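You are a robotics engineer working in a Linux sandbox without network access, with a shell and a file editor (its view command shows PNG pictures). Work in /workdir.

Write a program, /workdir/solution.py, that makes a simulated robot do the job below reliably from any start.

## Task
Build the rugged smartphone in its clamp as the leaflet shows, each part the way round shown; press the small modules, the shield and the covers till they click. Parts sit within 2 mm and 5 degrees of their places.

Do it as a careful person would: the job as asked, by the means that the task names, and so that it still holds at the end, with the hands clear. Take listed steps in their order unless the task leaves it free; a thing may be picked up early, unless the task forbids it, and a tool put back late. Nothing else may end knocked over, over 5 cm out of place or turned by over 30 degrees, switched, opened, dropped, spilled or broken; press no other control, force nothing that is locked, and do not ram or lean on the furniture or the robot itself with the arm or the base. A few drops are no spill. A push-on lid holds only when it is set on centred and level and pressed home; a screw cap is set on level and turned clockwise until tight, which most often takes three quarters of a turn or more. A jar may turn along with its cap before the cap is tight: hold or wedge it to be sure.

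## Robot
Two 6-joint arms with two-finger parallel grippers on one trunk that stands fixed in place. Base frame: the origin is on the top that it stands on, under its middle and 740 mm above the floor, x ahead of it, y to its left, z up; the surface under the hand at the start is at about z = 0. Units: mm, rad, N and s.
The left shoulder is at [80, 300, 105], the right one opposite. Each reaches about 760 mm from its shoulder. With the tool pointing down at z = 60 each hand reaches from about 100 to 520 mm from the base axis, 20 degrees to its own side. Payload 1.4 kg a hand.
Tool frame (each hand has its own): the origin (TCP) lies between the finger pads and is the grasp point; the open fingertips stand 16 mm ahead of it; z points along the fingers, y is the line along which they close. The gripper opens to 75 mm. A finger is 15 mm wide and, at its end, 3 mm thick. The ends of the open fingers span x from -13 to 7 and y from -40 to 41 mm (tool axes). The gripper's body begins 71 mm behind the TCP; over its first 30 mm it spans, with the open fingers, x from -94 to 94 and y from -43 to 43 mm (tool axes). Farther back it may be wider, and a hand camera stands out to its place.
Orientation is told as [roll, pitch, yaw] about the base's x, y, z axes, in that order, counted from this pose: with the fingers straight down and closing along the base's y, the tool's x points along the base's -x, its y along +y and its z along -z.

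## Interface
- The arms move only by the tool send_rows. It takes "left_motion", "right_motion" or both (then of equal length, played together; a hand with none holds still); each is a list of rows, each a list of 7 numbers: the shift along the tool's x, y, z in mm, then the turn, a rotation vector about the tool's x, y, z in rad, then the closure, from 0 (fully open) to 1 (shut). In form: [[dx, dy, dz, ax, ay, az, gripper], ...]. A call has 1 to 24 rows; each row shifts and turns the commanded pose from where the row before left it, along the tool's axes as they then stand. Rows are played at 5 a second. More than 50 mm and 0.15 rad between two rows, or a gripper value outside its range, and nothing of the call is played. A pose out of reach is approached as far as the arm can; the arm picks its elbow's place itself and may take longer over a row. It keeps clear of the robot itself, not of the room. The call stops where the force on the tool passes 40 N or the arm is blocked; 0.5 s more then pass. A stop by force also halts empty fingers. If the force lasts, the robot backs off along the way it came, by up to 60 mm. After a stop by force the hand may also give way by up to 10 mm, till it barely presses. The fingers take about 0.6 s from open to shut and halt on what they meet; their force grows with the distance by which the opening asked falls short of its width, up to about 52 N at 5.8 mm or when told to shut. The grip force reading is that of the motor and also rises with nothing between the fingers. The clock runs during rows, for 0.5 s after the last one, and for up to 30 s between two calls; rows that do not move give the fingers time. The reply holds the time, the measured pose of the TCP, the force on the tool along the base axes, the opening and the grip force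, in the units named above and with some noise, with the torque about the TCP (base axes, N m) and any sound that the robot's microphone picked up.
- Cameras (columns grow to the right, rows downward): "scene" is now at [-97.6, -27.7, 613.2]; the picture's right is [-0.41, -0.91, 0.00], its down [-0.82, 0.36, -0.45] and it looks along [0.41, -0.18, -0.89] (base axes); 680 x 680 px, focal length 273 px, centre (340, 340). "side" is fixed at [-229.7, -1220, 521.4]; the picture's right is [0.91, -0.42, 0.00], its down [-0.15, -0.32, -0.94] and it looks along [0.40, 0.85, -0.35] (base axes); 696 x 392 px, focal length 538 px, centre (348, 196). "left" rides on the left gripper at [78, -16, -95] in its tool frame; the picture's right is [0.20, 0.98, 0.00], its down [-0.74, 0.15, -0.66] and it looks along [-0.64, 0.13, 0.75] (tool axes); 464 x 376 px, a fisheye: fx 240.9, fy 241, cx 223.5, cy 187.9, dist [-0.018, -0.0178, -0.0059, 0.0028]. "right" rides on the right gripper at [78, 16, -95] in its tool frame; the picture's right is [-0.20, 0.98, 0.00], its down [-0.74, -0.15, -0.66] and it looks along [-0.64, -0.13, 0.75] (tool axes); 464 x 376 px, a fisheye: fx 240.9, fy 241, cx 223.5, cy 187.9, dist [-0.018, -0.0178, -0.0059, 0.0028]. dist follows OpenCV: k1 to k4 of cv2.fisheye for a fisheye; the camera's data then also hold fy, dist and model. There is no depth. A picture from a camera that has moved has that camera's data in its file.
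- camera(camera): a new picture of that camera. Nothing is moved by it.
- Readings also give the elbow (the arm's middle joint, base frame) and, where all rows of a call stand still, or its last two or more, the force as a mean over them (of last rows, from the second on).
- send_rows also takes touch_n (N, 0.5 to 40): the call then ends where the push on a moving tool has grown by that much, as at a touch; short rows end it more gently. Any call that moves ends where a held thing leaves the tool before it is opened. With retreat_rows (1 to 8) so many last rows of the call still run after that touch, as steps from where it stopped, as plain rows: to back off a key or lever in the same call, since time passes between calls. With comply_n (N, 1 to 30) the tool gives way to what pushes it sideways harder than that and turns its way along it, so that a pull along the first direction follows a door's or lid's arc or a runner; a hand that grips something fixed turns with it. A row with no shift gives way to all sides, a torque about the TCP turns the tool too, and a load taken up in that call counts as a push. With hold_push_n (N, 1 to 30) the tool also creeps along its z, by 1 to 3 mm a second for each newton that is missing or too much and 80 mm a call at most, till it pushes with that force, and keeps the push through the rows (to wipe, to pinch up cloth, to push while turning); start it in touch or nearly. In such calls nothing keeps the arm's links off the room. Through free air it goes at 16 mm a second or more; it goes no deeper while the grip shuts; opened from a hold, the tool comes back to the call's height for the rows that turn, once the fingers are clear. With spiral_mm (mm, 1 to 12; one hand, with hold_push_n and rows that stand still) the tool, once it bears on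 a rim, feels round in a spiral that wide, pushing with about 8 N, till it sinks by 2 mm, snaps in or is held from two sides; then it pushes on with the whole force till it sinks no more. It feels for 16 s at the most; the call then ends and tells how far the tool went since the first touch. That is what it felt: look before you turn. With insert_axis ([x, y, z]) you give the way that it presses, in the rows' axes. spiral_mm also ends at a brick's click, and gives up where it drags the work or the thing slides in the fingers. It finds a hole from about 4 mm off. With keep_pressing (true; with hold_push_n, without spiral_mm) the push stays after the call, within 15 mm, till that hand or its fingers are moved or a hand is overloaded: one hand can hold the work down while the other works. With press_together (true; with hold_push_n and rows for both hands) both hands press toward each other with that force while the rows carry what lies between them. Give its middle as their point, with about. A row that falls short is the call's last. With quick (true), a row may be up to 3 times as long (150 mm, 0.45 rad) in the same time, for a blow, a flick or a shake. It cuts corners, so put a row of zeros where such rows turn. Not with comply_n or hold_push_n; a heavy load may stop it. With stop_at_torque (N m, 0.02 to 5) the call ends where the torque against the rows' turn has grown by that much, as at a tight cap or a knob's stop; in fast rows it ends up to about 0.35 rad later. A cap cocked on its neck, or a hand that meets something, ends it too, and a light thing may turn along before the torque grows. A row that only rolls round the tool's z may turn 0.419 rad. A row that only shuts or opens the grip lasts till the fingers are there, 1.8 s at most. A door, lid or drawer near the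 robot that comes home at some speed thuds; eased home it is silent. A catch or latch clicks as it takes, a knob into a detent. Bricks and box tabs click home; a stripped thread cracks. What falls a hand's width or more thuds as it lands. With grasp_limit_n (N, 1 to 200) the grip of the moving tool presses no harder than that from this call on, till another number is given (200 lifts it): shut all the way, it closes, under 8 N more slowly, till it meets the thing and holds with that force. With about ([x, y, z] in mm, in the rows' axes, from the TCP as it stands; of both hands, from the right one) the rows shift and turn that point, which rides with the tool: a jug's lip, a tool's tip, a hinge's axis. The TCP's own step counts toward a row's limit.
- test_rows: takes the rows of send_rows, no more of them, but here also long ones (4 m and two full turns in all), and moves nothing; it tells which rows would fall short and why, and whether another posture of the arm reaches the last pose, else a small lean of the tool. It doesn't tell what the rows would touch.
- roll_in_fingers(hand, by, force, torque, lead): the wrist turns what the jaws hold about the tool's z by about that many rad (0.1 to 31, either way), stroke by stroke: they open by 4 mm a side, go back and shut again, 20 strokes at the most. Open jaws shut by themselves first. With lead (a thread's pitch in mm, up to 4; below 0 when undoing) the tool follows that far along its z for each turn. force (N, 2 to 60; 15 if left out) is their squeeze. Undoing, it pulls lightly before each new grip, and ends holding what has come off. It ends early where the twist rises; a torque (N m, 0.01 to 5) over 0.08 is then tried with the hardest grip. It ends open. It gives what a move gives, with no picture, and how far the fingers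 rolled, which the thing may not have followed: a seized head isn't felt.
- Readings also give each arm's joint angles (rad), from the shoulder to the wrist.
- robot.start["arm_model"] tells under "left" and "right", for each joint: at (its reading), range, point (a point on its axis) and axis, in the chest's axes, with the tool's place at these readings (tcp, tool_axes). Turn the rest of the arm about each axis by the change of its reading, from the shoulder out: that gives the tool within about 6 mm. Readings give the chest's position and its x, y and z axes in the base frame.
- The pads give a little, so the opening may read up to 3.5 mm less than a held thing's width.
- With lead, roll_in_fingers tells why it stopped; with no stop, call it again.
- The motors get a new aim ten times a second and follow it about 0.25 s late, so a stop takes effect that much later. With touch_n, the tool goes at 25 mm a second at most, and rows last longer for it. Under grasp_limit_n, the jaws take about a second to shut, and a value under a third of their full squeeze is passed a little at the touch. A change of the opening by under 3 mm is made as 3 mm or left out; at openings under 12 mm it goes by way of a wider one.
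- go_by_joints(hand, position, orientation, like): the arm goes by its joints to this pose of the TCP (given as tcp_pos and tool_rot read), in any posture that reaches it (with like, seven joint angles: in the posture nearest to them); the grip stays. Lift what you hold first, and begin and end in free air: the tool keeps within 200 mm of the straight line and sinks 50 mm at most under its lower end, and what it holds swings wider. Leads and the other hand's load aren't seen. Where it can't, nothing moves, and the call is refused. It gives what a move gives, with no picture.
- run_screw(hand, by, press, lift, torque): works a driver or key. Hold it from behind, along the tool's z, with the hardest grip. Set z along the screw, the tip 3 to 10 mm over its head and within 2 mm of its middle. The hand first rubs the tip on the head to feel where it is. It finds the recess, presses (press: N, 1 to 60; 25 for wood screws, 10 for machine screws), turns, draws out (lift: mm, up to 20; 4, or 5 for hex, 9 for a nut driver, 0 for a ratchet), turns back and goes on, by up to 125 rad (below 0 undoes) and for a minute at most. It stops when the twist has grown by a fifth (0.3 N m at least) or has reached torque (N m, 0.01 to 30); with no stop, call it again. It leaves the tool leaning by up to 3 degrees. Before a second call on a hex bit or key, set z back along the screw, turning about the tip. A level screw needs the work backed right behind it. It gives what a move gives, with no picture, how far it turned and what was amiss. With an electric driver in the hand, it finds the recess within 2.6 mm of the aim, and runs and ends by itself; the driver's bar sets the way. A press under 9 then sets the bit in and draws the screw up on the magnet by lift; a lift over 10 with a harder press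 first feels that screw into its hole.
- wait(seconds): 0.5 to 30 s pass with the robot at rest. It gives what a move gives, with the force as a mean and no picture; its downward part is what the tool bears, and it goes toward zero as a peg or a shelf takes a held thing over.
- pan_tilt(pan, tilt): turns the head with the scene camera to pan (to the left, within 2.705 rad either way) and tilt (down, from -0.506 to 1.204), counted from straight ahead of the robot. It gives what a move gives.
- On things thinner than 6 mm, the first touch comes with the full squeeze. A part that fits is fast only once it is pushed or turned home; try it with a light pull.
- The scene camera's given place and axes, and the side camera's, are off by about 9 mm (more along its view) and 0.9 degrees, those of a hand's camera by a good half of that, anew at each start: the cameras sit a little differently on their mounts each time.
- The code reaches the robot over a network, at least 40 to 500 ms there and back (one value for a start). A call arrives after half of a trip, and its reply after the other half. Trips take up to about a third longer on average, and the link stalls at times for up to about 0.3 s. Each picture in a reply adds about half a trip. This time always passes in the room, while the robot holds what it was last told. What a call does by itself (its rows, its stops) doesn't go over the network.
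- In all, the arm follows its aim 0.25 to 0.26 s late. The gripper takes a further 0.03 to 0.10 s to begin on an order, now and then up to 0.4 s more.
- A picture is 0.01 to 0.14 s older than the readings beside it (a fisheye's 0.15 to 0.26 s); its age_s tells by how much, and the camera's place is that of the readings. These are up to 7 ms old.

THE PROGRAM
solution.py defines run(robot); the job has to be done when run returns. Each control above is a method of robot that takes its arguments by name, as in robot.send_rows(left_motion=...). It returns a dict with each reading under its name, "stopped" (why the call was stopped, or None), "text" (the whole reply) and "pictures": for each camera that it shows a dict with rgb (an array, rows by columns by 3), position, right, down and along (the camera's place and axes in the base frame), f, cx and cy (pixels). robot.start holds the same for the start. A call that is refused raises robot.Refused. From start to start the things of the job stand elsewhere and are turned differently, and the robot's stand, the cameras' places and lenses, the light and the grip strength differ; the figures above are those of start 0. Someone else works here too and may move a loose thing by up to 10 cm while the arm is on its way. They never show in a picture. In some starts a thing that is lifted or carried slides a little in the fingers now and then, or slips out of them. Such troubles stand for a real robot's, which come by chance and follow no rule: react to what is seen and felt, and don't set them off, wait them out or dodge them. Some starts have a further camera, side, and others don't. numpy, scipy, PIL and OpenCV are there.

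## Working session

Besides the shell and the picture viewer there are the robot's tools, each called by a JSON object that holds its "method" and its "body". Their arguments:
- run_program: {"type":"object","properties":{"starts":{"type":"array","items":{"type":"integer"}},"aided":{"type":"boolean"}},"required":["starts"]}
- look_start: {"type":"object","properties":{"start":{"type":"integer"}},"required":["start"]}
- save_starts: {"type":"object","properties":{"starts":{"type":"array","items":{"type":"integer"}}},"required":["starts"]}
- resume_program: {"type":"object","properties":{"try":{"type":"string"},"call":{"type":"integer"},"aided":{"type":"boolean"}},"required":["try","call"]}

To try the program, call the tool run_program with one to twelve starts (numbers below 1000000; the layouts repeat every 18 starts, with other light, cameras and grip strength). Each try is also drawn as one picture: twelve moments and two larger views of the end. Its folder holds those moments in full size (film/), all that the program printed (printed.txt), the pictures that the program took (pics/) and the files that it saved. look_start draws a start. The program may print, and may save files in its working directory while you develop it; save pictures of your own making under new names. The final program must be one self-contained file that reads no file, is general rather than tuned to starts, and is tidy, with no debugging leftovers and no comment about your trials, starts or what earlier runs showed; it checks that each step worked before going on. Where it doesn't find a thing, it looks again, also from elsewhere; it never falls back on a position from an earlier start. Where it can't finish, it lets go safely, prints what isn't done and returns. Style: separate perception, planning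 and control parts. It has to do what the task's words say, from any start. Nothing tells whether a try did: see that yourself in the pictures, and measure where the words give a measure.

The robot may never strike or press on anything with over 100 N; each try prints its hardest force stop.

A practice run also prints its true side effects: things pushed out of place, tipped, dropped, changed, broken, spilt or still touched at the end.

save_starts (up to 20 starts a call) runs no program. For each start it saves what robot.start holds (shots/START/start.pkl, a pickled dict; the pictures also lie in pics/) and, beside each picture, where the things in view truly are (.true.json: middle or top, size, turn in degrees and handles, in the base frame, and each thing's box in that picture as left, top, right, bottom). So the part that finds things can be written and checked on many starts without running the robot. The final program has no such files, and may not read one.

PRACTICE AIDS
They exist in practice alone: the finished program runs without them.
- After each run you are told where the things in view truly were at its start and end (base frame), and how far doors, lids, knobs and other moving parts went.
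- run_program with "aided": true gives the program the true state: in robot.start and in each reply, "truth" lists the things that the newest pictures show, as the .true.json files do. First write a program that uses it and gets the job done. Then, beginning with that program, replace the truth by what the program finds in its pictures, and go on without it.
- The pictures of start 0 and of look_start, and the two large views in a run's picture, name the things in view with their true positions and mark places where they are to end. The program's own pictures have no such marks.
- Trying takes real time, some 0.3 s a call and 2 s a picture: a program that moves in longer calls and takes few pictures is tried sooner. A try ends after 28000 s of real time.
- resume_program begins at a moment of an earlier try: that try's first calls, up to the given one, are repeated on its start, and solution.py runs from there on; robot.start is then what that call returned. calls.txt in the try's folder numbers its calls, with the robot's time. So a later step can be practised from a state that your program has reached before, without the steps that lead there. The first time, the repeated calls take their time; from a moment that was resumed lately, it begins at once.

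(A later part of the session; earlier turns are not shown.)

```bash
cd /workdir && cat src/c_*.py src/d_*.py
```

```text
# ======================================================================================
# Perception: cameras, ray casting of the shapes, and fitting a shape to a picture
# ======================================================================================


class Picture:
    """One picture with its lens model and the camera pose that came with it."""

    def __init__(self, data, camera=None):
        self.camera = camera
        self.rgb = np.asarray(data["rgb"], np.float32)
        self.focal = np.array([data["f"], data.get("fy", data["f"])])
        self.centre = np.array([data["cx"], data["cy"]])
        self.dist = np.asarray(data["dist"]) if data.get("model") == "fisheye" else None
        self.pose = pose(data["position"], orthonormal(np.stack([data["right"], data["down"], data["along"]], 1)))
        self.size = np.array(self.rgb.shape[1::-1])
        colours = self.rgb[::4, ::4].reshape(-1, 3)
        red, _, blue = ((colours + 1) / (colours[:, 1:2] + 1)).T
        bluish = (red > 0.6) & (red < 0.95) & (blue > red * 1.18) & (blue < 1.45) & (colours[:, 1] > 50)
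        self.table_colour = np.median(colours[bluish], 0) if bluish.sum() > 50 else TABLE.copy()

    def _stretch(self, angle):
        k, square = self.dist, angle * angle
        return 1 + square * (k[0] + square * (k[1] + square * (k[2] + square * k[3])))

    def project(self, points):
        """Pixels of points given in the camera's frame."""
        if self.dist is None:
            return self.centre + self.focal * points[..., :2] / np.maximum(points[..., 2:], 1e-3)
        radius = np.hypot(points[..., :1], points[..., 1:2]) + 1e-9
        angle = np.minimum(np.arctan2(radius, points[..., 2:]), 1.4)
        return self.centre + self.focal * points[..., :2] * (angle * self._stretch(angle) / radius)

    def rays(self, pixels):
        """Unit directions of pixels in the camera's frame."""
        plane = (pixels - self.centre) / self.focal
        if self.dist is None:
            return unit(np.concatenate([plane, np.ones_like(plane[..., :1])], -1))
        radius = np.hypot(plane[..., :1], plane[..., 1:]) + 1e-9
        angle = radius
        for _ in range(6):
            angle = np.minimum(radius / self._stretch(angle), 1.4)
        return np.concatenate([plane * np.sin(angle) / radius, np.cos(angle)], -1)

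    def inside(self, pixels, margin=1.0):
        result = np.all((pixels >= margin) & (pixels <= self.size - 1 - margin), -1)
        if self.dist is not None:
            result &= np.linalg.norm((pixels - self.centre) / self.focal, axis=-1) < 0.97 - margin / self.focal[0]
        return result

    def sample(self, pixels):
        """Colours at a two-dimensional array of pixel positions."""
        return cv2.remap(self.rgb, pixels.astype(np.float32), None, cv2.INTER_CUBIC, borderMode=cv2.BORDER_REPLICATE)

    def foreign(self):
        """For each pixel, how much its colour differs from the table's around it. Soft shadows don't count."""
        colours, table = log_colours(cv2.GaussianBlur(self.rgb, (0, 0), 0.7)), log_colours(self.table_colour)
        alike = np.float32(np.linalg.norm((colours - table) * (0.3, 1, 1), axis=2) < 0.3)[::4, ::4, None]
        around = cv2.GaussianBlur(colours[::4, ::4] * alike, (0, 0), 6) + 0.02 * table
        difference = colours - cv2.resize(around / (cv2.GaussianBlur(alike, (0, 0), 6)[..., None] + 0.02), tuple(self.size))
        difference[..., 0] = np.maximum(-0.5 - difference[..., 0], 0) * 0.7
        return np.linalg.norm(difference, axis=2)

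    def paint(self, colours):
        """The colours that surfaces are expected to have under this picture's light."""
        return np.minimum(colours * (self.table_colour / TABLE), 255).astype(np.float32)


class Shape:
    """A rigid thing made of convex solids, each given as (corner points, colour, trust in its edges)."""

    def __init__(self, solids, outline_only=False):
        self.outline_only = outline_only
        planes, colours, edges, sides, trusts, self.spans, centres, radii = [], [], [], [], [], [], [], []
        for points, colour, trust in solids:
            hull, first = ConvexHull(points), len(planes)
            _, keep, face = np.unique(hull.equations.round(3) + 0.0, axis=0, return_index=True, return_inverse=True)
            face, decal = face.ravel(), np.ptp(points[:, 2]) < 0.25
            for plane in hull.equations[keep]:
                planes.append(plane)
                colours.append(np.array(colour, float) * (1.0 if decal else 0.68 + 0.32 * abs(plane[2])))
            for a, triangle in enumerate(hull.simplices if trust else ()):
                for corner, b in enumerate(hull.neighbors[a]):
                    ends = points[np.delete(triangle, corner)]
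                    if a < b and face[a] != face[b] and not (decal and ends[:, 2].min() < points[:, 2].max()):
                        edges.append(ends)
                        sides.append((first + face[a], first + face[b]))
                        trusts.append(trust)
            self.spans.append((first, len(planes)))
            centres.append(0.5 * (points.min(0) + points.max(0)))
            radii.append(np.linalg.norm(points - centres[-1], axis=1).max())
        self.planes, self.colours = np.array(planes), np.array(colours)
        self.edges, self.sides = np.array(edges).reshape(-1, 2, 3), np.array(sides, int).reshape(-1, 2)
        self.centres, self.radii, self.trust = np.array(centres), np.array(radii), np.array(trusts)
        self.corners = np.concatenate([solid[0] for solid in solids])

    def cast(self, placement, rays):
        """Index of the face that each ray from the camera meets first (or -1), and one over its distance."""
        eye = inverse(placement)[:3, 3]
        local = np.ascontiguousarray((rays @ placement[:3, :3]).T, np.float32)
        height = self.planes[:, :3] @ eye + self.planes[:, 3]
        scaled = (-self.planes[:, :3] / np.where(np.abs(height) < 1e-6, 1e-6, height)[:, None]).astype(np.float32)
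        distance = np.linalg.norm(self.centres - eye, axis=1)
        cone = np.where(distance > self.radii, np.sqrt(np.maximum(1 - (self.radii / distance) ** 2, 0)), -1)
        near = unit(self.centres - eye).astype(np.float32) @ local > cone[:, None] - 1e-5
        faces, nearness = np.full(len(rays), -1), np.zeros(len(rays), np.float32)
        for solid in np.flatnonzero(near.any(1)):
            first, last = self.spans[solid]
            front = height[first:last] > 0
            if not front.any():
                continue
            index = np.flatnonzero(near[solid])
            reach = scaled[first:last] @ local[:, index]
            entry = reach[front]
            closest = entry.min(0)
            hit = (closest > reach[~front].max(0)) & (closest > nearness[index])
            faces[index[hit]] = first + np.flatnonzero(front)[entry[:, hit].argmin(0)]
            nearness[index[hit]] = closest[hit]
        return faces, nearness


def cast(bodies, rays):
    """Face labels of rays through bodies [(shape, pose in the camera's frame)] and each label's colour.

    Label 0 is the table, then follow the faces of the bodies in their order."""
    flat = rays.reshape(-1, 3)
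    labels, nearest, colours = np.zeros(len(flat), int), np.zeros(len(flat), np.float32), [TABLE[None]]
    for shape, placement in bodies:
        faces, nearness = shape.cast(placement, flat)
        closer = nearness > nearest
        labels[closer], nearest[closer] = faces[closer] + sum(map(len, colours)), nearness[closer]
        colours.append(shape.colours)
    return labels.reshape(rays.shape[:-1]), np.concatenate(colours)


def hidden(bodies, points):
    """Which points in the camera's frame have one of the bodies before them."""
    flat = points.reshape(-1, 3)
    nearest = np.max([shape.cast(placement, unit(flat))[1] for shape, placement in bodies] + [np.zeros(len(flat))], 0)
    return (nearest * (np.linalg.norm(flat, axis=1) - 1.5) > 1).reshape(points.shape[:-1])


STEP = 0.5
PROFILE = (np.arange(20) - 9.5) * STEP
BLUR = np.exp(-0.5 * ((PROFILE[3:-3, None] - PROFILE) / 0.85) ** 2).astype(np.float32)
BLUR /= BLUR.sum(1, keepdims=True)
OPPONENT = np.array([[0.58, 0.58, 0.58], [1.0, -1.0, 0.0], [0.58, 0.58, -1.15]], np.float32)


class Edges:
    """Short colour profiles across the visible edges of a shape, as predicted and as found in a picture."""

    def __init__(self, picture, shape, placement, others, limit=600):
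        self.picture = picture
        eye = inverse(placement)[:3, 3]
        facing = (shape.planes[:, :3] @ eye + shape.planes[:, 3] > 0)[shape.sides].any(1)
        ends, sides = shape.edges[facing], shape.sides[facing]
        length = np.linalg.norm(np.diff(picture.project(moved(placement, ends)), axis=1)[:, 0], axis=1)
        counts = np.round(length / max(1.2, length.sum() / (1.6 * limit)) + 0.2).astype(int)
        edge = np.repeat(np.arange(len(ends)), counts)
        along = (np.arange(len(edge)) - np.repeat(np.cumsum(counts) - counts, counts) + 0.5) / counts[edge]
        direction = ends[edge, 1] - ends[edge, 0]
        points = ends[edge, 0] + along[:, None] * direction
        pixels = picture.project(moved(placement, points))
        tangents = unit(picture.project(moved(placement, points + 0.05 * unit(direction))) - pixels)
        normals = tangents[:, ::-1] * (1, -1)
        bodies = [(shape, placement)] + list(others)
        beside, _ = cast(bodies, picture.rays(pixels[:, None] + normals[:, None] * PROFILE[9:11, None]))
        seen = (beside[:, :, None] == sides[edge][:, None] + 1).any((1, 2)) & (beside[:, 0] != beside[:, 1])
        seen &= picture.inside(pixels, 4) & (beside <= len(shape.planes)).any(1)
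        if shape.outline_only:
            seen &= ((beside == 0) | (beside > len(shape.planes))).any(1)
        self.points, self.pixels, self.normals = points[seen], pixels[seen], normals[seen]
        self.trust = shape.trust[facing][edge][seen]
        self.spacing = float(np.mean(length[edge] / counts[edge])) if len(edge) else 1.0
        self.labels, colours = cast(bodies, picture.rays(self._across(PROFILE)))
        self.nominal = picture.paint(colours)
        self.colours = self.nominal.copy()

    def _across(self, offsets):
        return self.pixels[:, None] + self.normals[:, None] * offsets[:, None]

    def observed(self, margin):
        """The picture's profiles, longer than the predicted ones by a margin of steps at each end."""
        places = self._across((np.arange(len(BLUR) + 2 * margin) - (len(BLUR) - 1) / 2 - margin) * STEP)
        tangents = self.normals[:, None, ::-1] * (1, -1) * min(0.4 * self.spacing, 1.5)
        return (self.picture.sample(places - tangents) + self.picture.sample(places + tangents)) / 2

    def predicted(self):
        return BLUR @ self.colours[self.labels]

    def adapt_colours(self):
        """Let each face take the colour that it has in the picture; faces that hardly show keep their own."""
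        labels, count = self.labels.ravel(), len(self.colours)
        weight = np.bincount(labels, np.tile(BLUR.sum(0), len(self.labels)), count)[:, None]
        observed = self.observed(0)
        for _ in range(8):
            error = (BLUR.T @ (observed - self.predicted())).reshape(-1, 3)
            pull = np.stack([np.bincount(labels, error[:, channel], count) for channel in range(3)], 1)
            self.colours += (1.3 * (pull + 0.5 * (self.nominal - self.colours)) / (weight + 1)).astype(np.float32)
            np.clip(self.colours, 0, 255, out=self.colours)

    def match(self, reach):
        """Shifts along the normals, how well each profile matches at each shift (up to 1), and its contrast."""
        margin = int(np.ceil(reach / STEP))
        window = np.hanning(len(BLUR) + 1)[1:-1, None].astype(np.float32) ** 0.5
        wanted = np.diff(self.predicted() @ OPPONENT.T, axis=1) * window
        found = np.diff(self.observed(margin) @ OPPONENT.T, axis=1)
        found = np.lib.stride_tricks.sliding_window_view(found, len(window), 1) * window[:, 0]
        contrast = np.sqrt((wanted ** 2).sum((1, 2)))
        energy = np.sqrt((found ** 2).sum((2, 3)) + 16 + 0.04 * contrast[:, None] ** 2)
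        score = np.einsum("nkc,nsck->ns", wanted, found) / energy / (contrast[:, None] + 1e-3)
        return np.arange(-margin, margin + 1) * STEP, score, contrast

    def jacobian(self, placement):
        """How far each edge point moves along its normal for a twist of the shape in its own frame."""
        gradient = np.stack([((self.picture.project(moved(placement, self.points + 0.01 * axis)) - self.pixels)
                              * self.normals).sum(1) / 0.01 for axis in np.eye(3)], 1)
        return np.concatenate([gradient, np.cross(self.points, gradient)], 1)


class Fit:
    """A shape's pose in the camera's frame, refined from a guess with the given spread (a twist's covariance).

    information and pull are the picture's own normal equations for a twist from the pose found; support is the
    share of the shape's visible edges that were found where they belong."""

    def __init__(self, picture, shape, guess, spread, others=(), reaches=(4, 2, 1.5), limit=600):
        prior = np.linalg.inv(np.diag(np.square(spread)) if np.ndim(spread) == 1 else spread)
        self.pose, self.support, self.count, self.play = guess, 0.0, 0, np.zeros(6)
        self.information, self.pull = np.zeros((6, 6)), np.zeros(6)
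        for reach in reaches:
            edges = Edges(picture, shape, self.pose, others, limit)
            if len(edges.points) < 12:
                self.support = 0.0
                return
            if reach <= 2:
                edges.adapt_colours()
            step = self._solve(edges, reach, prior, to_twist(inverse(guess) @ self.pose))
            self.pose, self.count = self.pose @ from_twist(step), len(edges.points)

    def _solve(self, edges, reach, prior, offset):
        shifts, score, contrast = edges.match(reach + 1)
        jacobian = edges.jacobian(self.pose)
        strength = edges.trust * contrast ** 2 / (contrast ** 2 + 12.0 ** 2)
        left, middle, right = score[:, :-2], score[:, 1:-1], score[:, 2:]
        peaks = (middle >= left) & (middle > right) & (middle > 0.3)
        places = shifts[1:-1] + STEP * np.where(peaks, 0.5 * (left - right) / np.minimum(left + right - 2 * middle, -1e-6), 0)
        quality = np.where(peaks, middle ** 4, 0)
        trust = strength * min(edges.spacing, 4.0) / 1.2 ** 2
        step = np.zeros(6)
        for width in np.r_[np.geomspace(max(0.7 * reach, 0.5), 0.5, 8), 0.5, 0.5]:
            share = quality * np.exp(-0.5 * ((places - (jacobian @ step)[:, None]) / width) ** 2)
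            total = share.sum(1)
            target = (share * places).sum(1) / (total + 1e-9)
            belief = total / (total + 0.15)
            self.information = jacobian.T @ (jacobian * (trust * belief)[:, None])
            pull = jacobian.T @ (trust * belief * target)
            step = np.linalg.solve(self.information + prior, pull - prior @ offset)
< truncated lines 261-279 >
...nd(half / cell) + 1) * cell for half in (half_width, half_depth)))
    return np.stack([x, y, np.full_like(x, height)], -1)


def search(picture, shape, guess, radius, turns, cell, height, others=()):
    """Slide and turn a shape in its own plane, around a guess in the camera's frame.

    Gives (likeness, pose) for each turn, the best first."""
    half = np.max([np.abs(shape.corners @ rotation((0, 0, turn)).T).max(0) for turn in turns], 0)[:2] + 3 * cell
    margin = int(np.ceil(radius / cell))
    points = moved(guess, grid(*(half + margin * cell), cell, height))
    pixels = picture.project(points)
    valid = picture.inside(pixels) & ~hidden(others, points)
    width = max(2.5, 0.12 * half.min() / cell + 1)
    image = detail(cv2.GaussianBlur(log_colours(picture.sample(pixels)), (0, 0), 0.6), valid, width)
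    rays = unit(points[margin:points.shape[0] - margin, margin:points.shape[1] - margin])
    found = []
    for turn in turns:
        labels, colours = cast([(shape, guess @ flat_pose(0, 0, turn))], rays)
        model = cv2.GaussianBlur(log_colours(picture.paint(colours))[labels], (0, 0), 0.8)
        cover = cv2.dilate(np.float32(labels > 0), np.ones((5, 5)))
        model = detail(model, np.ones_like(cover), width) * cover[..., None]
        power = (model ** 2).sum(2)
        likeness = cv2.matchTemplate(image, model, cv2.TM_CCORR) / np.sqrt(
            (np.maximum(cv2.matchTemplate((image ** 2).sum(2), cover, cv2.TM_CCORR), 0) + 0.05 * power.sum())
            * (np.maximum(cv2.matchTemplate(np.float32(valid), power, cv2.TM_CCORR), 0) + 0.1 * power.sum()) + 1e-9)
        row, column = np.unravel_index(likeness.argmax(), likeness.shape)
        found.append((float(likeness[row, column]), guess @ flat_pose((column - margin) * cell, (row - margin) * cell, turn)))
    return sorted(found, key=lambda item: -item[0])


# ======================================================================================
# Perception: where the hands and the things truly are
# ======================================================================================

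HANDS = ("left", "right")
JOINTS = [0, 1, 3, 4, 5, 6]
LINK_WEIGHTS = np.array([13.7, 10.8, 7.8, 7.8])


def read_pose(reply, hand):
    roll, pitch, yaw = reply[hand + "_tool_rot"]
    axes = rotation((0, 0, yaw)) @ rotation((0, pitch, 0)) @ rotation((roll, 0, 0)) @ DOWN
    return pose(reply[hand + "_tcp_pos"], axes)


class Chain:
    """The six joints of an arm: a swivel, three joints in one plane, a wrist that swings sideways, and a roll."""

    def __init__(self, start, hand):
        model = start["arm_model"][hand]
        chest = pose(start["chest position"], orthonormal(np.array(start["chest axes"]).T))
        self.rest, self.limits = np.array(model["at"])[JOINTS], np.array(model["range"])[JOINTS]
        self.points = moved(chest, np.array(model["point"])[JOINTS])
        self.axes = unit(np.array(model["axis"])[JOINTS]) @ chest[:3, :3].T
        self.tool = chest @ pose(model["tcp"], orthonormal(np.array(model["tool_axes"]).T))
        wrist = self.points[5] + self.axes[5] * (self.axes[5] @ (self.points[4] - self.points[5]))
        self.wrist_in_tool = moved(inverse(self.tool), wrist)
        self.heading = np.arctan2(*(wrist - self.points[0])[1::-1])
        self.plane = np.cross(self.axes[1], UP) + 1j * UP
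        self.links = np.diff(np.vstack([self.points[1:4], wrist]), axis=0) @ self.plane
        self.across = np.cross(self.axes[4], self.axes[5])

    def forward(self, angles):
        """The tool's pose, and a point on each joint's axis and its direction."""
        motion, points, axes = np.eye(4), [], []
        for axis, point, angle in zip(self.axes, self.points, angles - self.rest):
            points.append(moved(motion, point))
            axes.append(motion[:3, :3] @ axis)
            motion = motion @ screw(axis, point, angle)
        return motion @ self.tool, np.array(points), np.array(axes)

    def solve(self, tool):
        """Joint angles for a pose of the tool, whatever their limits; None if the arm is too short."""
        heading = np.arctan2(*(moved(tool, self.wrist_in_tool) - self.points[0])[1::-1])
        swivel = wrapped(heading - self.heading) * np.sign(self.axes[0, 2])
        tool = screw(self.axes[0], self.points[0], -swivel) @ tool
        turn = tool[:3, :3] @ self.tool[:3, :3].T
        pointing, normal = turn @ self.axes[5], self.axes[1]
        swing = (np.arcsin(np.clip(normal @ pointing, -1, 1)) - np.arcsin(normal @ self.axes[5])) * np.sign(normal @ self.across)
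        swung = rotation(self.axes[4] * swing)
        pitch = -np.angle((pointing @ self.plane) / (swung @ self.axes[5] @ self.plane))
        rolled = (rotation(normal * pitch) @ swung).T @ turn @ self.axes[4]
        roll = np.arctan2(-rolled @ self.across, rolled @ self.axes[4])
        upper, fore, hand = self.links
        span = (moved(tool, self.wrist_in_tool) - self.points[1]) @ self.plane - hand * np.exp(-1j * pitch)
        bend = (abs(span) ** 2 - abs(upper) ** 2 - abs(fore) ** 2) / (2 * abs(upper * fore))
        if abs(bend) > 1:
            return None
        elbow = np.arccos(bend) + np.angle(fore / upper)
        shoulder = -np.angle(span / (upper + fore * np.exp(-1j * elbow)))
        return self.rest + (swivel, shoulder, elbow, pitch - shoulder - elbow, swing, roll)

    def bend(self, angles):
        """How far the elbow is from straight."""
        return angles[2] - self.rest[2] - np.angle(self.links[1] / self.links[0])

    def margin(self, angles):
        """How far the joints are from the nearest limit."""
        return -1.0 if angles is None else min((angles - self.limits[:, 0]).min(), (self.limits[:, 1] - angles).min())


class Posture:
    """An arm as its motors read it. direction tells for each joint which way it moved last."""

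    def __init__(self, chain, angles, direction):
        self.angles, self.direction = angles, direction
        self.tool, self.points, self.axes = chain.forward(angles)
        centres = np.vstack([(self.points[1:4] + self.points[2:5]) / 2, 0.7 * self.points[5] + 0.3 * self.tool[:3, 3]])
        carried = np.arange(4) >= np.array([0, 0, 1, 2, 3, 3])[:, None]
        levers = np.einsum("jlc,jc->jl", centres - self.points[:, None], np.cross(-UP, self.axes))
        load = (levers * carried) @ LINK_WEIGHTS / 1000
        self.causes = np.stack([np.ones(6), load, direction, np.ones(6)])


# What a joint's true angle has beyond its reading: an offset, a sag for each N m of load, a slack against
# the way it last moved, and a drift that changes from posture to posture. Expected values and their spreads:
JOINT_ERRORS = DEG * np.array([[0, 0, 0, 0, 0, 0], [0, 0.04, 0.1, 0.45, 0.85, 0.4],
                               [-0.1, -0.045, 0, 0, -0.04, -0.05], [0, 0, 0, 0, 0, 0]])
JOINT_SPREADS = DEG * np.array([[1.5, 1.2, 1.2, 2, 2, 2.5], [0, 0.03, 0.08, 0.3, 0.4, 0.3],
                                [0.03, 0.02, 0.02, 0.02, 0.02, 0.03], [0.07, 0.07, 0.05, 0.1, 0.18, 0.12]])
DRIFT_RANGE = 0.6
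SLACK = np.maximum(np.abs(JOINT_ERRORS[2]), 0.04 * DEG)


class World:
    """A Kalman filter over the arms' errors, the cameras' mounts and the poses of all things.

    A frame is a pose in the base frame together with its twist's derivatives by the filter's states.
    A thing's holder is the hand or the phone that it moves with, or None for the table."""

    def __init__(self, start):
        self.values, self.slots, self.holder, self.covariance = {}, {}, {}, np.zeros((0, 0))
        self.chains = {hand: Chain(start, hand) for hand in HANDS}
        self.postures, self.gaps, self.lost, self.seated, self.sounds, self.leaflet = {}, {}, set(), set(), [], None
        for hand in HANDS:
            self.read(hand, start)
            mount = inverse(read_pose(start, hand)) @ Picture(start["pictures"][hand]).pose
            self.set((hand, "joints"), JOINT_ERRORS.copy(), JOINT_SPREADS.ravel())
            self.set((hand, "stand"), np.eye(4), [0.7, 0.7, 0.7, 0.001, 0.001, 0.001])
            self.set((hand, "mount"), mount, [3.5, 3.5, 7, 0.01, 0.01, 0.01])
        self.set(("scene", "mount"), np.eye(4), [7, 7, 12, 0.015, 0.015, 0.015])

    def set(self, key, value, spread, holder=None):
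        """Give a state a new value, and forget what was known of it."""
        if key not in self.slots:
            self.slots[key] = slice(len(self.covariance), len(self.covariance) + len(spread))
            self.covariance = np.pad(self.covariance, (0, len(spread)))
        self.values[key], self.holder[key] = value, holder
        self.lost.discard(key)
        self.forget(key, spread)

    def forget(self, key, spread):
        """Drop what was known of a state in the directions for which a spread is given."""
        index = self.slots[key].start + np.flatnonzero(spread)
        self.covariance[index] = self.covariance[:, index] = 0
        self.loosen(key, spread)

    def loosen(self, key, spread):
        self.covariance[self.slots[key], self.slots[key]] += np.diag(np.square(spread))

    def play(self, name, shift, turn):
        """A spread in the directions in which a thing can move: fingers let it slide along their pads and swing between them."""
        closing = np.abs(self.values[name][1, :3]) > 0.7
        return np.repeat((shift, turn), 3) * (np.r_[~closing, closing] if self.holder[name] in HANDS else 1)

    def read(self, hand, reply):
        """Take in an arm's newest readings."""
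        chain, before = self.chains[hand], self.postures.get(hand)
        angles, direction = chain.solve(read_pose(reply, hand)), np.zeros(6)
        self.gaps[hand] = reply[hand + "_finger_gap"]
        if angles is None:
            angles = np.array(reply[hand + "_joint angles"])[JOINTS]
        if before:
            step = angles - before.angles
            direction = np.clip(before.direction + step / SLACK, -1, 1)
            kept = np.ones(24)
            kept[18:] = np.exp(-(np.abs(step) + 0.3 * np.abs(step).max()) / DRIFT_RANGE)
            slot = self.slots[hand, "joints"]
            self.values[hand, "joints"] *= kept.reshape(4, 6)
            self.covariance[slot] *= kept[:, None]
            self.covariance[:, slot] *= kept
            self.loosen((hand, "joints"), JOINT_SPREADS.ravel() * np.sqrt(1 - kept ** 2))
        self.postures[hand] = Posture(chain, angles, direction)

    def _fixed(self, matrix):
        return matrix, np.zeros((6, len(self.covariance)))

    def _extended(self, frame, key):
        result, derivatives = frame[0] @ self.values[key], frame[1].copy()
        derivatives[:, self.slots[key]] += adjoint(result)
        return result, derivatives

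    def tool(self, hand):
        posture = self.postures[hand]
        motion, derivatives = self._extended(self._fixed(np.eye(4)), (hand, "stand"))
        errors, twists = (self.values[hand, "joints"] * posture.causes).sum(0), []
        for axis, point, error in zip(posture.axes, posture.points, errors):
            direction = motion[:3, :3] @ axis
            twists.append(np.r_[np.cross(moved(motion, point), direction), direction])
            motion = motion @ screw(axis, point, error)
        derivatives[:, self.slots[hand, "joints"]] = np.tile(np.transpose(twists), 4) * posture.causes.ravel()
        return motion @ posture.tool, derivatives

    def camera(self, picture):
        carrier = self.tool(picture.camera) if picture.camera in HANDS else self._fixed(picture.pose)
        return self._extended(carrier, (picture.camera, "mount"))

    def thing(self, name):
        if name in HANDS:
            return self.tool(name)
        return self._fixed(np.eye(4)) if name is None else self._extended(self.thing(self.holder[name]), name)

    def things(self):
        return [key for key in self.values if isinstance(key, str) and key not in self.lost]

    def where(self, name):
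        return self.thing(name)[0]

    def seen_from(self, frame, name):
        """A thing's pose in a frame, and the derivatives of its own twist."""
        place, derivatives = self.thing(name)
        return inverse(frame[0]) @ place, adjoint(inverse(place)) @ (derivatives - frame[1])

    def expect(self, picture, name):
        """A thing's pose in a picture's camera frame, and its covariance."""
        placement, derivatives = self.seen_from(self.camera(picture), name)
        return placement, derivatives @ self.covariance @ derivatives.T

    def hand_over(self, name, holder):
        self.values[name], derivatives = self.seen_from(self.thing(holder), name)
        change = np.eye(len(self.covariance))
        change[self.slots[name]] = derivatives
        self.covariance, self.holder[name] = change @ self.covariance @ change.T, holder

    def update(self, frame_of, name, found, information, pull, noise):
        """Take in the normal equations for a thing's twist from the pose found in a frame.

        noise is the covariance of the errors that those equations leave out."""
        damping = np.linalg.inv(np.eye(6) + information @ noise)
        information, pull, taken = damping @ information, damping @ pull, np.zeros(len(self.covariance))
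        for _ in range(2):
            placement, derivatives = self.seen_from(frame_of(), name)
            shared = self.covariance @ derivatives.T
            gain = shared @ np.linalg.inv(np.eye(6) + information @ derivatives @ shared)
            step = gain @ (pull - information @ (to_twist(inverse(found) @ placement) - derivatives @ taken)) - taken
            for key, slot in self.slots.items():
                if key[1] == "joints":
                    self.values[key] = self.values[key] + step[slot].reshape(4, 6)
                else:
                    self.values[key] = self.values[key] @ from_twist(step[slot])
            taken += step
        self.covariance -= gain @ information @ shared.T
        self.covariance = (self.covariance + self.covariance.T) / 2

    def touch(self, name, point, height, spread):
        """Take in the height of a point of a hand or a thing."""
        place = self.where(name)
        up = place[2, :3]
        row = np.r_[up, np.cross(point, up)] / spread
        self.update(lambda: self._fixed(np.eye(4)), name, place, np.outer(row, row),
                    row * (height - moved(place, point)[2]) / spread, np.zeros((6, 6)))

    def errors(self, hand, angles):
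        """What the joints would truly have beyond their readings at these angles."""
        posture = Posture(self.chains[hand], angles, np.zeros(6))
        return (self.values[hand, "joints"] * posture.causes)[:2].sum(0)

    def angles_for(self, hand, target):
        """The angles that the motors would read with the tool truly at the target; None if it is too far."""
        angles = self.chains[hand].solve(inverse(self.values[hand, "stand"]) @ target)
        return None if angles is None else angles - self.errors(hand, angles)
```

```bash
cd /workdir && cat src/e_*.py src/f_*.py
```

```text
# ======================================================================================
# Perception: finding things whose place is not known
# ======================================================================================

SHAPES = {name: Shape(solids) for name, solids in {**SOLIDS, "phone": phone_solids()}.items()}


def find_phone(picture, camera):
    """The likeness and the pose of the best match for the clamp in a view of the whole table."""
    cell, height, far = 2.5, 17.0, 3000.0
    points = grid(300, 550, cell, height) + (350, 0, 0)
    image, rays, found = picture.sample(picture.project(moved(inverse(camera), points))), unit(grid(80, 135, cell, -far)), []
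    for yaw in np.arange(-110, -69, 4) * DEG:
        labels, colours = cast([(SHAPES["phone"], flat_pose(0, 0, yaw, -far - height))], rays)
        likeness = cv2.matchTemplate(image, cv2.GaussianBlur(picture.paint(colours)[labels], (0, 0), 0.8), cv2.TM_CCOEFF_NORMED)
        row, column = np.add(np.unravel_index(likeness.argmax(), likeness.shape), np.array(labels.shape) // 2)
        found.append((float(likeness.max()), flat_pose(*points[row, column, :2], yaw)))
    return max(found, key=lambda item: item[0])


def find_leaflet(views, phone):
    """The pose of the middle of the leaflet's lower edge, from pictures with their camera poses."""
    half, along = LEAFLET_WIDTH / 2, np.linspace(0, 1, 30)[:, None]
    edges = [((0, -half, 0), (0, half, 0), (0, 0, 1)), ((0, half, 0), (0, half, 160), (0, -1, 0)), ((0, -half, 0), (0, -half, 160), (0, 1, 0))]
    outline = np.array([[start + along * np.subtract(end, start) + np.multiply(inward, offset) for start, end, inward in edges]
                        for offset in (2, 7, -2, -7)]).reshape(2, -1, 3) @ rotation((0, LEAFLET_LEAN, 0)).T
    best = flat_pose(*phone[:2, 3] + (170, 0))
    for shifts, turns in ((grid(110, 260, 10, 0), np.arange(-12, 13, 4)), (grid(12, 16, 2, 0), np.arange(-3, 4))):
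        places, found = shifts.reshape(-1, 3) + best[:3, 3], []
        for yaw in yaw_of(best) + turns * DEG:
            contrast = np.zeros(len(places))
            for picture, camera in views:
                pixels = picture.project(moved(inverse(camera), places[:, None, None] + outline @ rotation((0, 0, yaw)).T))
                paper = [np.minimum(cv2.remap(picture.foreign, np.float32(pixels[:, side]), None, cv2.INTER_LINEAR), 0.5) for side in (0, 1)]
                contrast += ((paper[0] - paper[1]) * picture.inside(pixels).all(1)).sum(1)
            found.append((contrast.max(), flat_pose(*places[contrast.argmax(), :2], yaw)))
        best = max(found, key=lambda item: item[0])[1]
    return best


def scenery(leaflet, chains):
    """Rough shapes of what stands fixed on the table, each with its pose."""
    sheet = prism(rectangle(3, LEAFLET_WIDTH, 1.5), 0, LEAFLET_HEIGHT) @ rotation((0, LEAFLET_LEAN, 0)).T
    foot = Shape([solid(rectangle(76, 200), 20, (50, 50, 50)), solid(square(72), 145, (50, 50, 50))])
    return [(Shape([(sheet, (220, 220, 215), 1.0), solid(rectangle(193, LEAFLET_WIDTH, 96.5), 4, (220, 220, 215))]), leaflet),
            (Shape([solid(circle(90), 25, (90, 90, 90)), solid(square(44), 600, (50, 50, 50))]), pose()),
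            *[(foot, pose(chain.points[0] * (1, 1, 0))) for chain in chains.values()]]


def patches(picture, camera, bodies, within):
    """What lies on the table and is none of the bodies: the middle, the width and the colour of each patch."""
    foreign = picture.foreign > 0.22
    pixels = np.argwhere(foreign)[:, ::-1]
    rays = picture.rays(pixels)
    distance = (camera[2, 3] - 4) / np.maximum(-rays @ camera[2, :3], 1e-3)
    near = (distance < within + 80) & picture.inside(pixels)
    known = np.zeros(foreign.shape, np.uint8)
    known[foreign] = ~near
    known[pixels[near, 1], pixels[near, 0]] = cast(bodies, rays[near])[0] > 0
    free = ndimage.binary_fill_holes(foreign & (cv2.dilate(known, np.ones((3, 3))) == 0))
    depth = cv2.GaussianBlur(cv2.distanceTransform(np.uint8(free), cv2.DIST_L2, 5), (0, 0), 0.8)
    found = []
    while depth.max() > 1.5 and len(found) < 30:
        row, column = np.unravel_index(depth.argmax(), depth.shape)
        radius, ray = float(depth[row, column]), picture.rays(np.array([column, row], float))
        distance = (camera[2, 3] - 4) / max(-ray @ camera[2, :3], 1e-3)
        disc = cv2.circle(np.zeros_like(known), (int(column), int(row)), int(radius), 1, -1)
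        if distance < within:
            found.append((moved(camera, ray * distance), 2 * radius * distance / picture.focal[0], picture.rgb[disc > 0].mean(0)))
        cv2.circle(depth, (int(column), int(row)), int(1.8 * radius + 3), 0, -1)
    return found


def mean_colour(part):
    """The colour of a part's middle, as seen from all around at a slant."""
    shape, half, colours = SHAPES[part.name], part.size[:2].min() / 2, []
    for quarter in range(4):
        placement = pose((0, 0, 300), rotation((0.75 * np.pi, 0, 0))) @ flat_pose(0, 0, quarter * np.pi / 2 + 0.4, -4)
        labels, paints = cast([(shape, placement)], unit(grid(0.8 * half, 0.8 * half, half / 8, 300)))
        colours.append(paints[labels[labels > 0]].mean(0))
    return np.mean(colours, 0)


MEAN_COLOURS = {name: mean_colour(part) for name, part in PARTS.items()}


class Likeness:
    """How a shape at a pose compares with a picture; each figure goes up to 1.

    shown: the share of it that nothing hides. filled: the share of that which isn't bare table. colours: how
    well its colours agree. free: the share of its outline with no known thing behind it; clean: of that, bare table."""

    def __init__(self, picture, shape, placement, others):
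        corners = picture.project(moved(placement, shape.corners))
        low, high = corners.min(0), corners.max(0)
        cell, border = np.clip((high - low).mean() / 50, 0.5, 3), 3.5 + 0.04 * (high - low).mean()
        pixels = grid(*np.minimum((high - low) / 2 + border, 250), cell, 0)[..., :2] + (low + high) / 2
        rays, inside = picture.rays(pixels), picture.inside(pixels)
        labels, colours = cast([(shape, placement)] + list(others), rays)
        whole, own = cast([(shape, placement)], rays)[0] > 0, (labels > 0) & (labels <= len(shape.planes)) & inside
        self.shown, self.filled, self.colours, self.free, self.clean = own.sum() / max(whole.sum(), 1), 1.0, 0.0, 0.0, 0.0
        if own.sum() < 12:
            return
        apart = ndimage.distance_transform_edt(~whole) * cell
        rim = (apart > 1.8) & (apart <= border)
        open_rim = rim & inside & (labels == 0)
        foreign = cv2.remap(picture.foreign, np.float32(pixels), None, cv2.INTER_LINEAR) > 0.25
        model = cv2.GaussianBlur(picture.paint(colours)[labels], (0, 0), np.hypot(0.9, 0.7) / cell)
        error = (log_colours(cv2.GaussianBlur(picture.sample(pixels), (0, 0), 0.7 / cell)) - log_colours(model))[own]
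        gloss = np.clip(np.median(error[:, 0]), -0.6, 0.7)
        tolerance = 0.22 + 0.25 * np.linalg.norm(log_colours(model)[own][:, 1:], axis=1)
        misfit = ((error[:, 0] - gloss) / 0.35) ** 2 + ((gloss + 0.15) / 0.9) ** 2 + (error[:, 1:] ** 2).sum(1) / tolerance ** 2
        self.colours, self.filled = np.exp(-0.5 * misfit).mean(), foreign[own].mean()
        self.free, self.clean = open_rim.sum() / rim.sum(), (open_rim & ~foreign).sum() / max(open_rim.sum(), 1)


def may_be(part, picture, width, colour):
    """Whether a patch has roughly the width and the colour of a part."""
    expected = log_colours(picture.paint(MEAN_COLOURS[part.name]))
    difference = log_colours(colour) - expected
    return (0.5 < width / (part.size[:2].min() + 0.3 * part.size[2]) < 1.4 and -1.2 < difference[0] < 1.4
            and np.hypot(*difference[1:]) < 0.45 + 0.4 * np.hypot(*expected[1:]))


def fits_near(part, picture, guess, radius, others, lean=0.01):
    """Fits of a part at any turn near a guess, each with its likeness; the best first."""
    shape, period = SHAPES[part.name], 2 * np.pi / part.turns
    cell = max(0.8 * np.linalg.norm(guess[:3, 3]) / picture.focal[0], part.radius / 20)
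    count = int(period / min(1.8 * cell / part.radius, 0.26)) + 1
    turns = wrapped(np.arange(count) * period / count, period)
    best, fits = search(picture, shape, guess, radius + 3 * cell, turns, cell, part.size[2] / 2, others)[0][1], []
    for turn in (0, np.pi) if part.turns == 1 else (0,):
        fit = Fit(picture, shape, best @ flat_pose(0, 0, turn), [2 * cell, 2 * cell, 1 + 20 * lean, lean, lean, 0.15], others, limit=300)
        fit.likeness = Likeness(picture, shape, fit.pose, others)
        fit.score = fit.support * fit.likeness.colours * np.sqrt(fit.likeness.filled)
        fits.append(fit)
    return sorted(fits, key=lambda each: -each.score)
# ======================================================================================
# Perception: taking pictures, and measuring the things in them
# ======================================================================================


def on_table(shift, turn):
    """The spread of a thing that lies flat on the table."""
    return np.array([shift, shift, 0.05, 1e-4, 1e-4, turn])


class Sight:
    """Takes pictures and tells the world what they show."""

    def __init__(self, robot, world):
        self.robot, self.world, self.finger_shapes, self.scenery = robot, world, {}, []

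    def take(self, camera):
        return Picture(self.robot.camera(camera=camera)["pictures"][camera], camera)

    def shape(self, name):
        if name not in HANDS:
            return SHAPES[name]
        gap = round(self.world.gaps[name], 1)
        if gap not in self.finger_shapes:
            self.finger_shapes[gap] = Shape(finger_solids(gap), outline_only=True)
        return self.finger_shapes[gap]

    def in_front(self, picture, name, placement=None, slack=0.0):
        """The other things, in the camera's frame, that may show beside or before this one."""
        camera = inverse(self.world.camera(picture)[0])
        placement = camera @ self.world.where(name) if placement is None else placement
        radius = np.linalg.norm(self.shape(name).corners, axis=1).max() + slack
        bodies = []
        for other in self.world.things() + [picture.camera] * (picture.camera in HANDS):
            place = camera @ self.world.where(other)
            reach = radius / np.linalg.norm(placement[:3, 3]) + (
                np.linalg.norm(self.shape(other).corners, axis=1).max() / np.linalg.norm(place[:3, 3]))
            if other != name and np.linalg.norm(unit(place[:3, 3]) - unit(placement[:3, 3])) < reach:
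                bodies.append((self.shape(other), place))
        return bodies

    def _noise(self, picture, name, placement):
        """The errors that remain in a fit because a shape is not quite like the real thing."""
        eye = inverse(placement)[:3, 3]
        distance, size = np.linalg.norm(eye), np.ptp(self.shape(name).corners[:, :2], axis=0).mean()
        blur = 0.12 * distance / picture.focal[0]
        noise = np.diag([blur ** 2] * 3 + [(2 * blur / size) ** 2] * 3)
        noise[:3, :3] += np.outer(eye, eye) * (2.5 * blur / size) ** 2
        return noise

    def fit(self, picture, name, play=np.zeros(6)):
        """The best fit of a thing near where it is expected; play is the spread by which it may have moved since."""
        expected, covariance = self.world.expect(picture, name)
        covariance = covariance + np.diag(np.square(play))
        guess, spread, shape = expected, covariance, self.shape(name)
        pixel, size = np.linalg.norm(guess[:3, 3]) / picture.focal[0], np.ptp(shape.corners, axis=0)
        radius, turn = 3 * np.sqrt(np.trace(spread[:3, :3])), 3 * np.sqrt(spread[5, 5])
        others = self.in_front(picture, name, guess, radius)
        if name not in HANDS and max(radius, turn * size.max() / 2) > 5 * pixel:
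            cell = max(1.2 * pixel, size.max() / 90)
            step = min(2.5 * cell / size.max(), 0.2)
            turns = np.arange(-(turn // step), turn // step + 1) * step
            height = FLOOR if name == "phone" else size[2] - 1
            guess = search(picture, shape, guess, radius + 2 * cell, turns, cell, height, others)[0][1]
            spread = spread + np.diag(np.square([cell, cell, 0, 0, 0, step]))
        spread = spread + np.diag(np.square([0.3, 0.3, 0.3, 0.003, 0.003, 0.003]))
        if name in HANDS and radius > 8:
            tries = [Fit(picture, shape, shifted(guess, (x, y, 0)), 2 * spread, others, (6, 4, 2, 1.5), 250)
                     for x in (-5, 0, 5) for y in (-5, 0, 5)]
            guess = max(tries, key=lambda each: each.support).pose
        fit = Fit(picture, shape, guess, 2 * spread, others, (4, 2, 1.5), 900 if name == "phone" else 500)
        error, covariance = to_twist(inverse(fit.pose) @ expected), covariance + self._noise(picture, name, fit.pose)
        weight = np.linalg.solve(np.eye(6) + fit.information @ covariance, fit.information)
        error -= np.linalg.solve(fit.information + np.linalg.inv(covariance), fit.pull)
        fit.surprise, fit.play = float(error @ weight @ error), play
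        return fit

    def accept(self, picture, name, fit):
        if name not in HANDS:
            self.world.loosen(name, fit.play)
        self.world.update(lambda: self.world.camera(picture), name, fit.pose, fit.information, fit.pull,
                          self._noise(picture, name, fit.pose))

    def measure(self, picture, name, support=0.5):
        """Take in a thing's pose from a picture, if it is found where it is expected."""
        fit = self.fit(picture, name)
        good = fit.support >= support and fit.surprise <= 40 and fit.count >= 25
        TRACE(name, fit, good)
        if good:
            self.accept(picture, name, fit)
        return good

    def shows(self, picture, name, within):
        place = self.world.expect(picture, name)[0][:3, 3]
        return np.linalg.norm(place) < within and place[2] > 0 and picture.inside(picture.project(place), 12)

    def likeness(self, picture, name):
        return Likeness(picture, SHAPES[name], self.world.expect(picture, name)[0], self.in_front(picture, name))

    def lay(self, name):
        """Take it that a part which was let go has come to lie flat on the table."""
        place = self.world.where(name)
        self.world.set(name, flat_pose(*place[:2, 3], yaw_of(place)), on_table(2.5, 0.06))

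    def _lay(self, picture, name, fit):
        """Start afresh with a part that was found lying on the table."""
        place = self.world.camera(picture)[0] @ fit.pose
        self.world.set(name, flat_pose(*place[:2, 3], yaw_of(place)), on_table(30, 0.3))
        self.accept(picture, name, fit)

    def _track(self, picture, name):
        """Measure a part that nothing should have moved; one that has gone from the table counts as lost."""
        expected = self.likeness(picture, name)
        if expected.shown < 0.5:
            return False
        if self.measure(picture, name, 0.58):
            return True
        if self.world.holder[name] is None and expected.shown > 0.9 and expected.filled < 0.35:
            NOTE("lost", name)
            self.world.lost.add(name)
        return False

    def _follow(self, picture, name, anew):
        """Measure a part in the hand or on the phone, which may have slid.

        The camera always sees a held part alike, so its pictures are only taken in when they show a change."""
        world = self.world
        fit = still = self.fit(picture, name)
        TRACE(name, fit, True)
        for play in (world.play(name, 0.7, 0.04), world.play(name, 2.5, 0.2), np.repeat((1.5, 0.12), 3)):
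            if fit.support < 0.75 or fit.surprise > 12:
                other = self.fit(picture, name, play)
                TRACE("  wider", other, True)
                if other.support > fit.support + 0.1 or other.support > fit.support - 0.05 and other.surprise < fit.surprise - 12:
                    fit = other
        if fit.support < (0.3 if fit is still else 0.4) or fit.surprise > 40 or fit.count < 25:
            return False
        if anew or fit is not still or world.holder[name] not in HANDS:
            NOTE("   taken", fit.play, to_twist(inverse(still.pose) @ fit.pose))
            self.accept(picture, name, fit)
        return True

    def _confirm(self, picture, name):
        """Measure a part on the table that was seen a moment ago, though the fingers may hide or shade it."""
        if self.measure(picture, name, 0.38):
            return True
        shaded = self.fit(picture, name).surprise <= 40 and self.likeness(picture, name).filled > 0.8
        return shaded or self._inspect(picture, name)

    def _inspect(self, picture, name):
        """Measure a part on the table anew, whichever way round it lies."""
        part, (guess, spread) = PARTS[name], self.world.expect(picture, name)
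        radius = 5 + 3 * np.sqrt(spread[0, 0] + spread[1, 1])
        fits = fits_near(part, picture, guess, radius, self.in_front(picture, name, guess, radius))
        fit = fits[0]
        NOTE("inspect", name, [(each.score, each.support, each.likeness.clean, each.likeness.shown) for each in fits], apart(fit.pose, guess))
        if fit.score < 0.12 or fit.support < 0.5 or fit.likeness.clean < 0.75:
            self.world.lost.add(name)
            return False
        if apart(fit.pose, guess)[1] > 0.2 or not self.measure(picture, name, 0.58):
            self._lay(picture, name, fit)
        return True

    def _discover(self, picture, seen):
        """Find parts in the patches on the table that nothing known explains."""
        world, camera = self.world, self.world.camera(picture)[0]
        names = [name for name in world.things() if name in seen or name == "phone" or world.holder[name]] + [picture.camera]
        bodies = [(self.shape(name), inverse(camera) @ world.where(name)) for name in names]
        bodies += [(shape, inverse(camera) @ place) for shape, place in self.scenery]
        for point, width, colour in patches(picture, camera, bodies, 400):
            if point[0] < 0 or cast(bodies, unit(moved(inverse(camera), point[None])))[0].any():
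                continue
            found = []
            for name, part in PARTS.items():
                if name not in seen and not world.holder.get(name) and may_be(part, picture, width, colour):
                    fit = fits_near(part, picture, inverse(camera) @ flat_pose(*point[:2]), 0.6 * part.radius, bodies)[0]
                    found.append((fit.score * fit.likeness.clean ** 2, name, fit))
            score, name, fit = max(found, key=lambda item: item[0], default=(0, None, None))
            if score > (0.25 if name in world.things() else 0.15) and fit.support > 0.58 and (
                    fit.likeness.clean > 0.86 and fit.likeness.shown > 0.85 and fit.likeness.free > 0.55):
                if name not in world.things() or apart(camera @ fit.pose, world.where(name))[0] > 4:
                    NOTE("found", name, score, (camera @ fit.pose)[:2, 3], name in world.things())
                    self._lay(picture, name, fit)
                seen.add(name)
                bodies.append((SHAPES[name], fit.pose))

    def look(self, hand, focus=None, anew=False):
        """Take a picture with a hand's camera and measure all that it shows; gives the names of those things.

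        focus is the part at work; with anew, it is measured afresh."""
        world, picture, seen = self.world, self.take(hand), set()
        NOTE("look", hand, focus)
        if self.shows(picture, "phone", 330) and self.measure(picture, "phone", 0.4):
            seen.add("phone")
        self.measure(picture, hand, 0.3)
        if focus:
            if world.holder[focus]:
                found = self._follow(picture, focus, anew)
            else:
                found = self._inspect(picture, focus) if anew else self._confirm(picture, focus)
            seen |= {focus} if found else set()
        for name in world.things():
            if name in PARTS and name != focus and self.shows(picture, name, 230 if world.holder[name] else 380):
                seen |= {name} if self._track(picture, name) else set()
        if self.scenery:
            self._discover(picture, seen)
        self.picture = picture
        return seen
```

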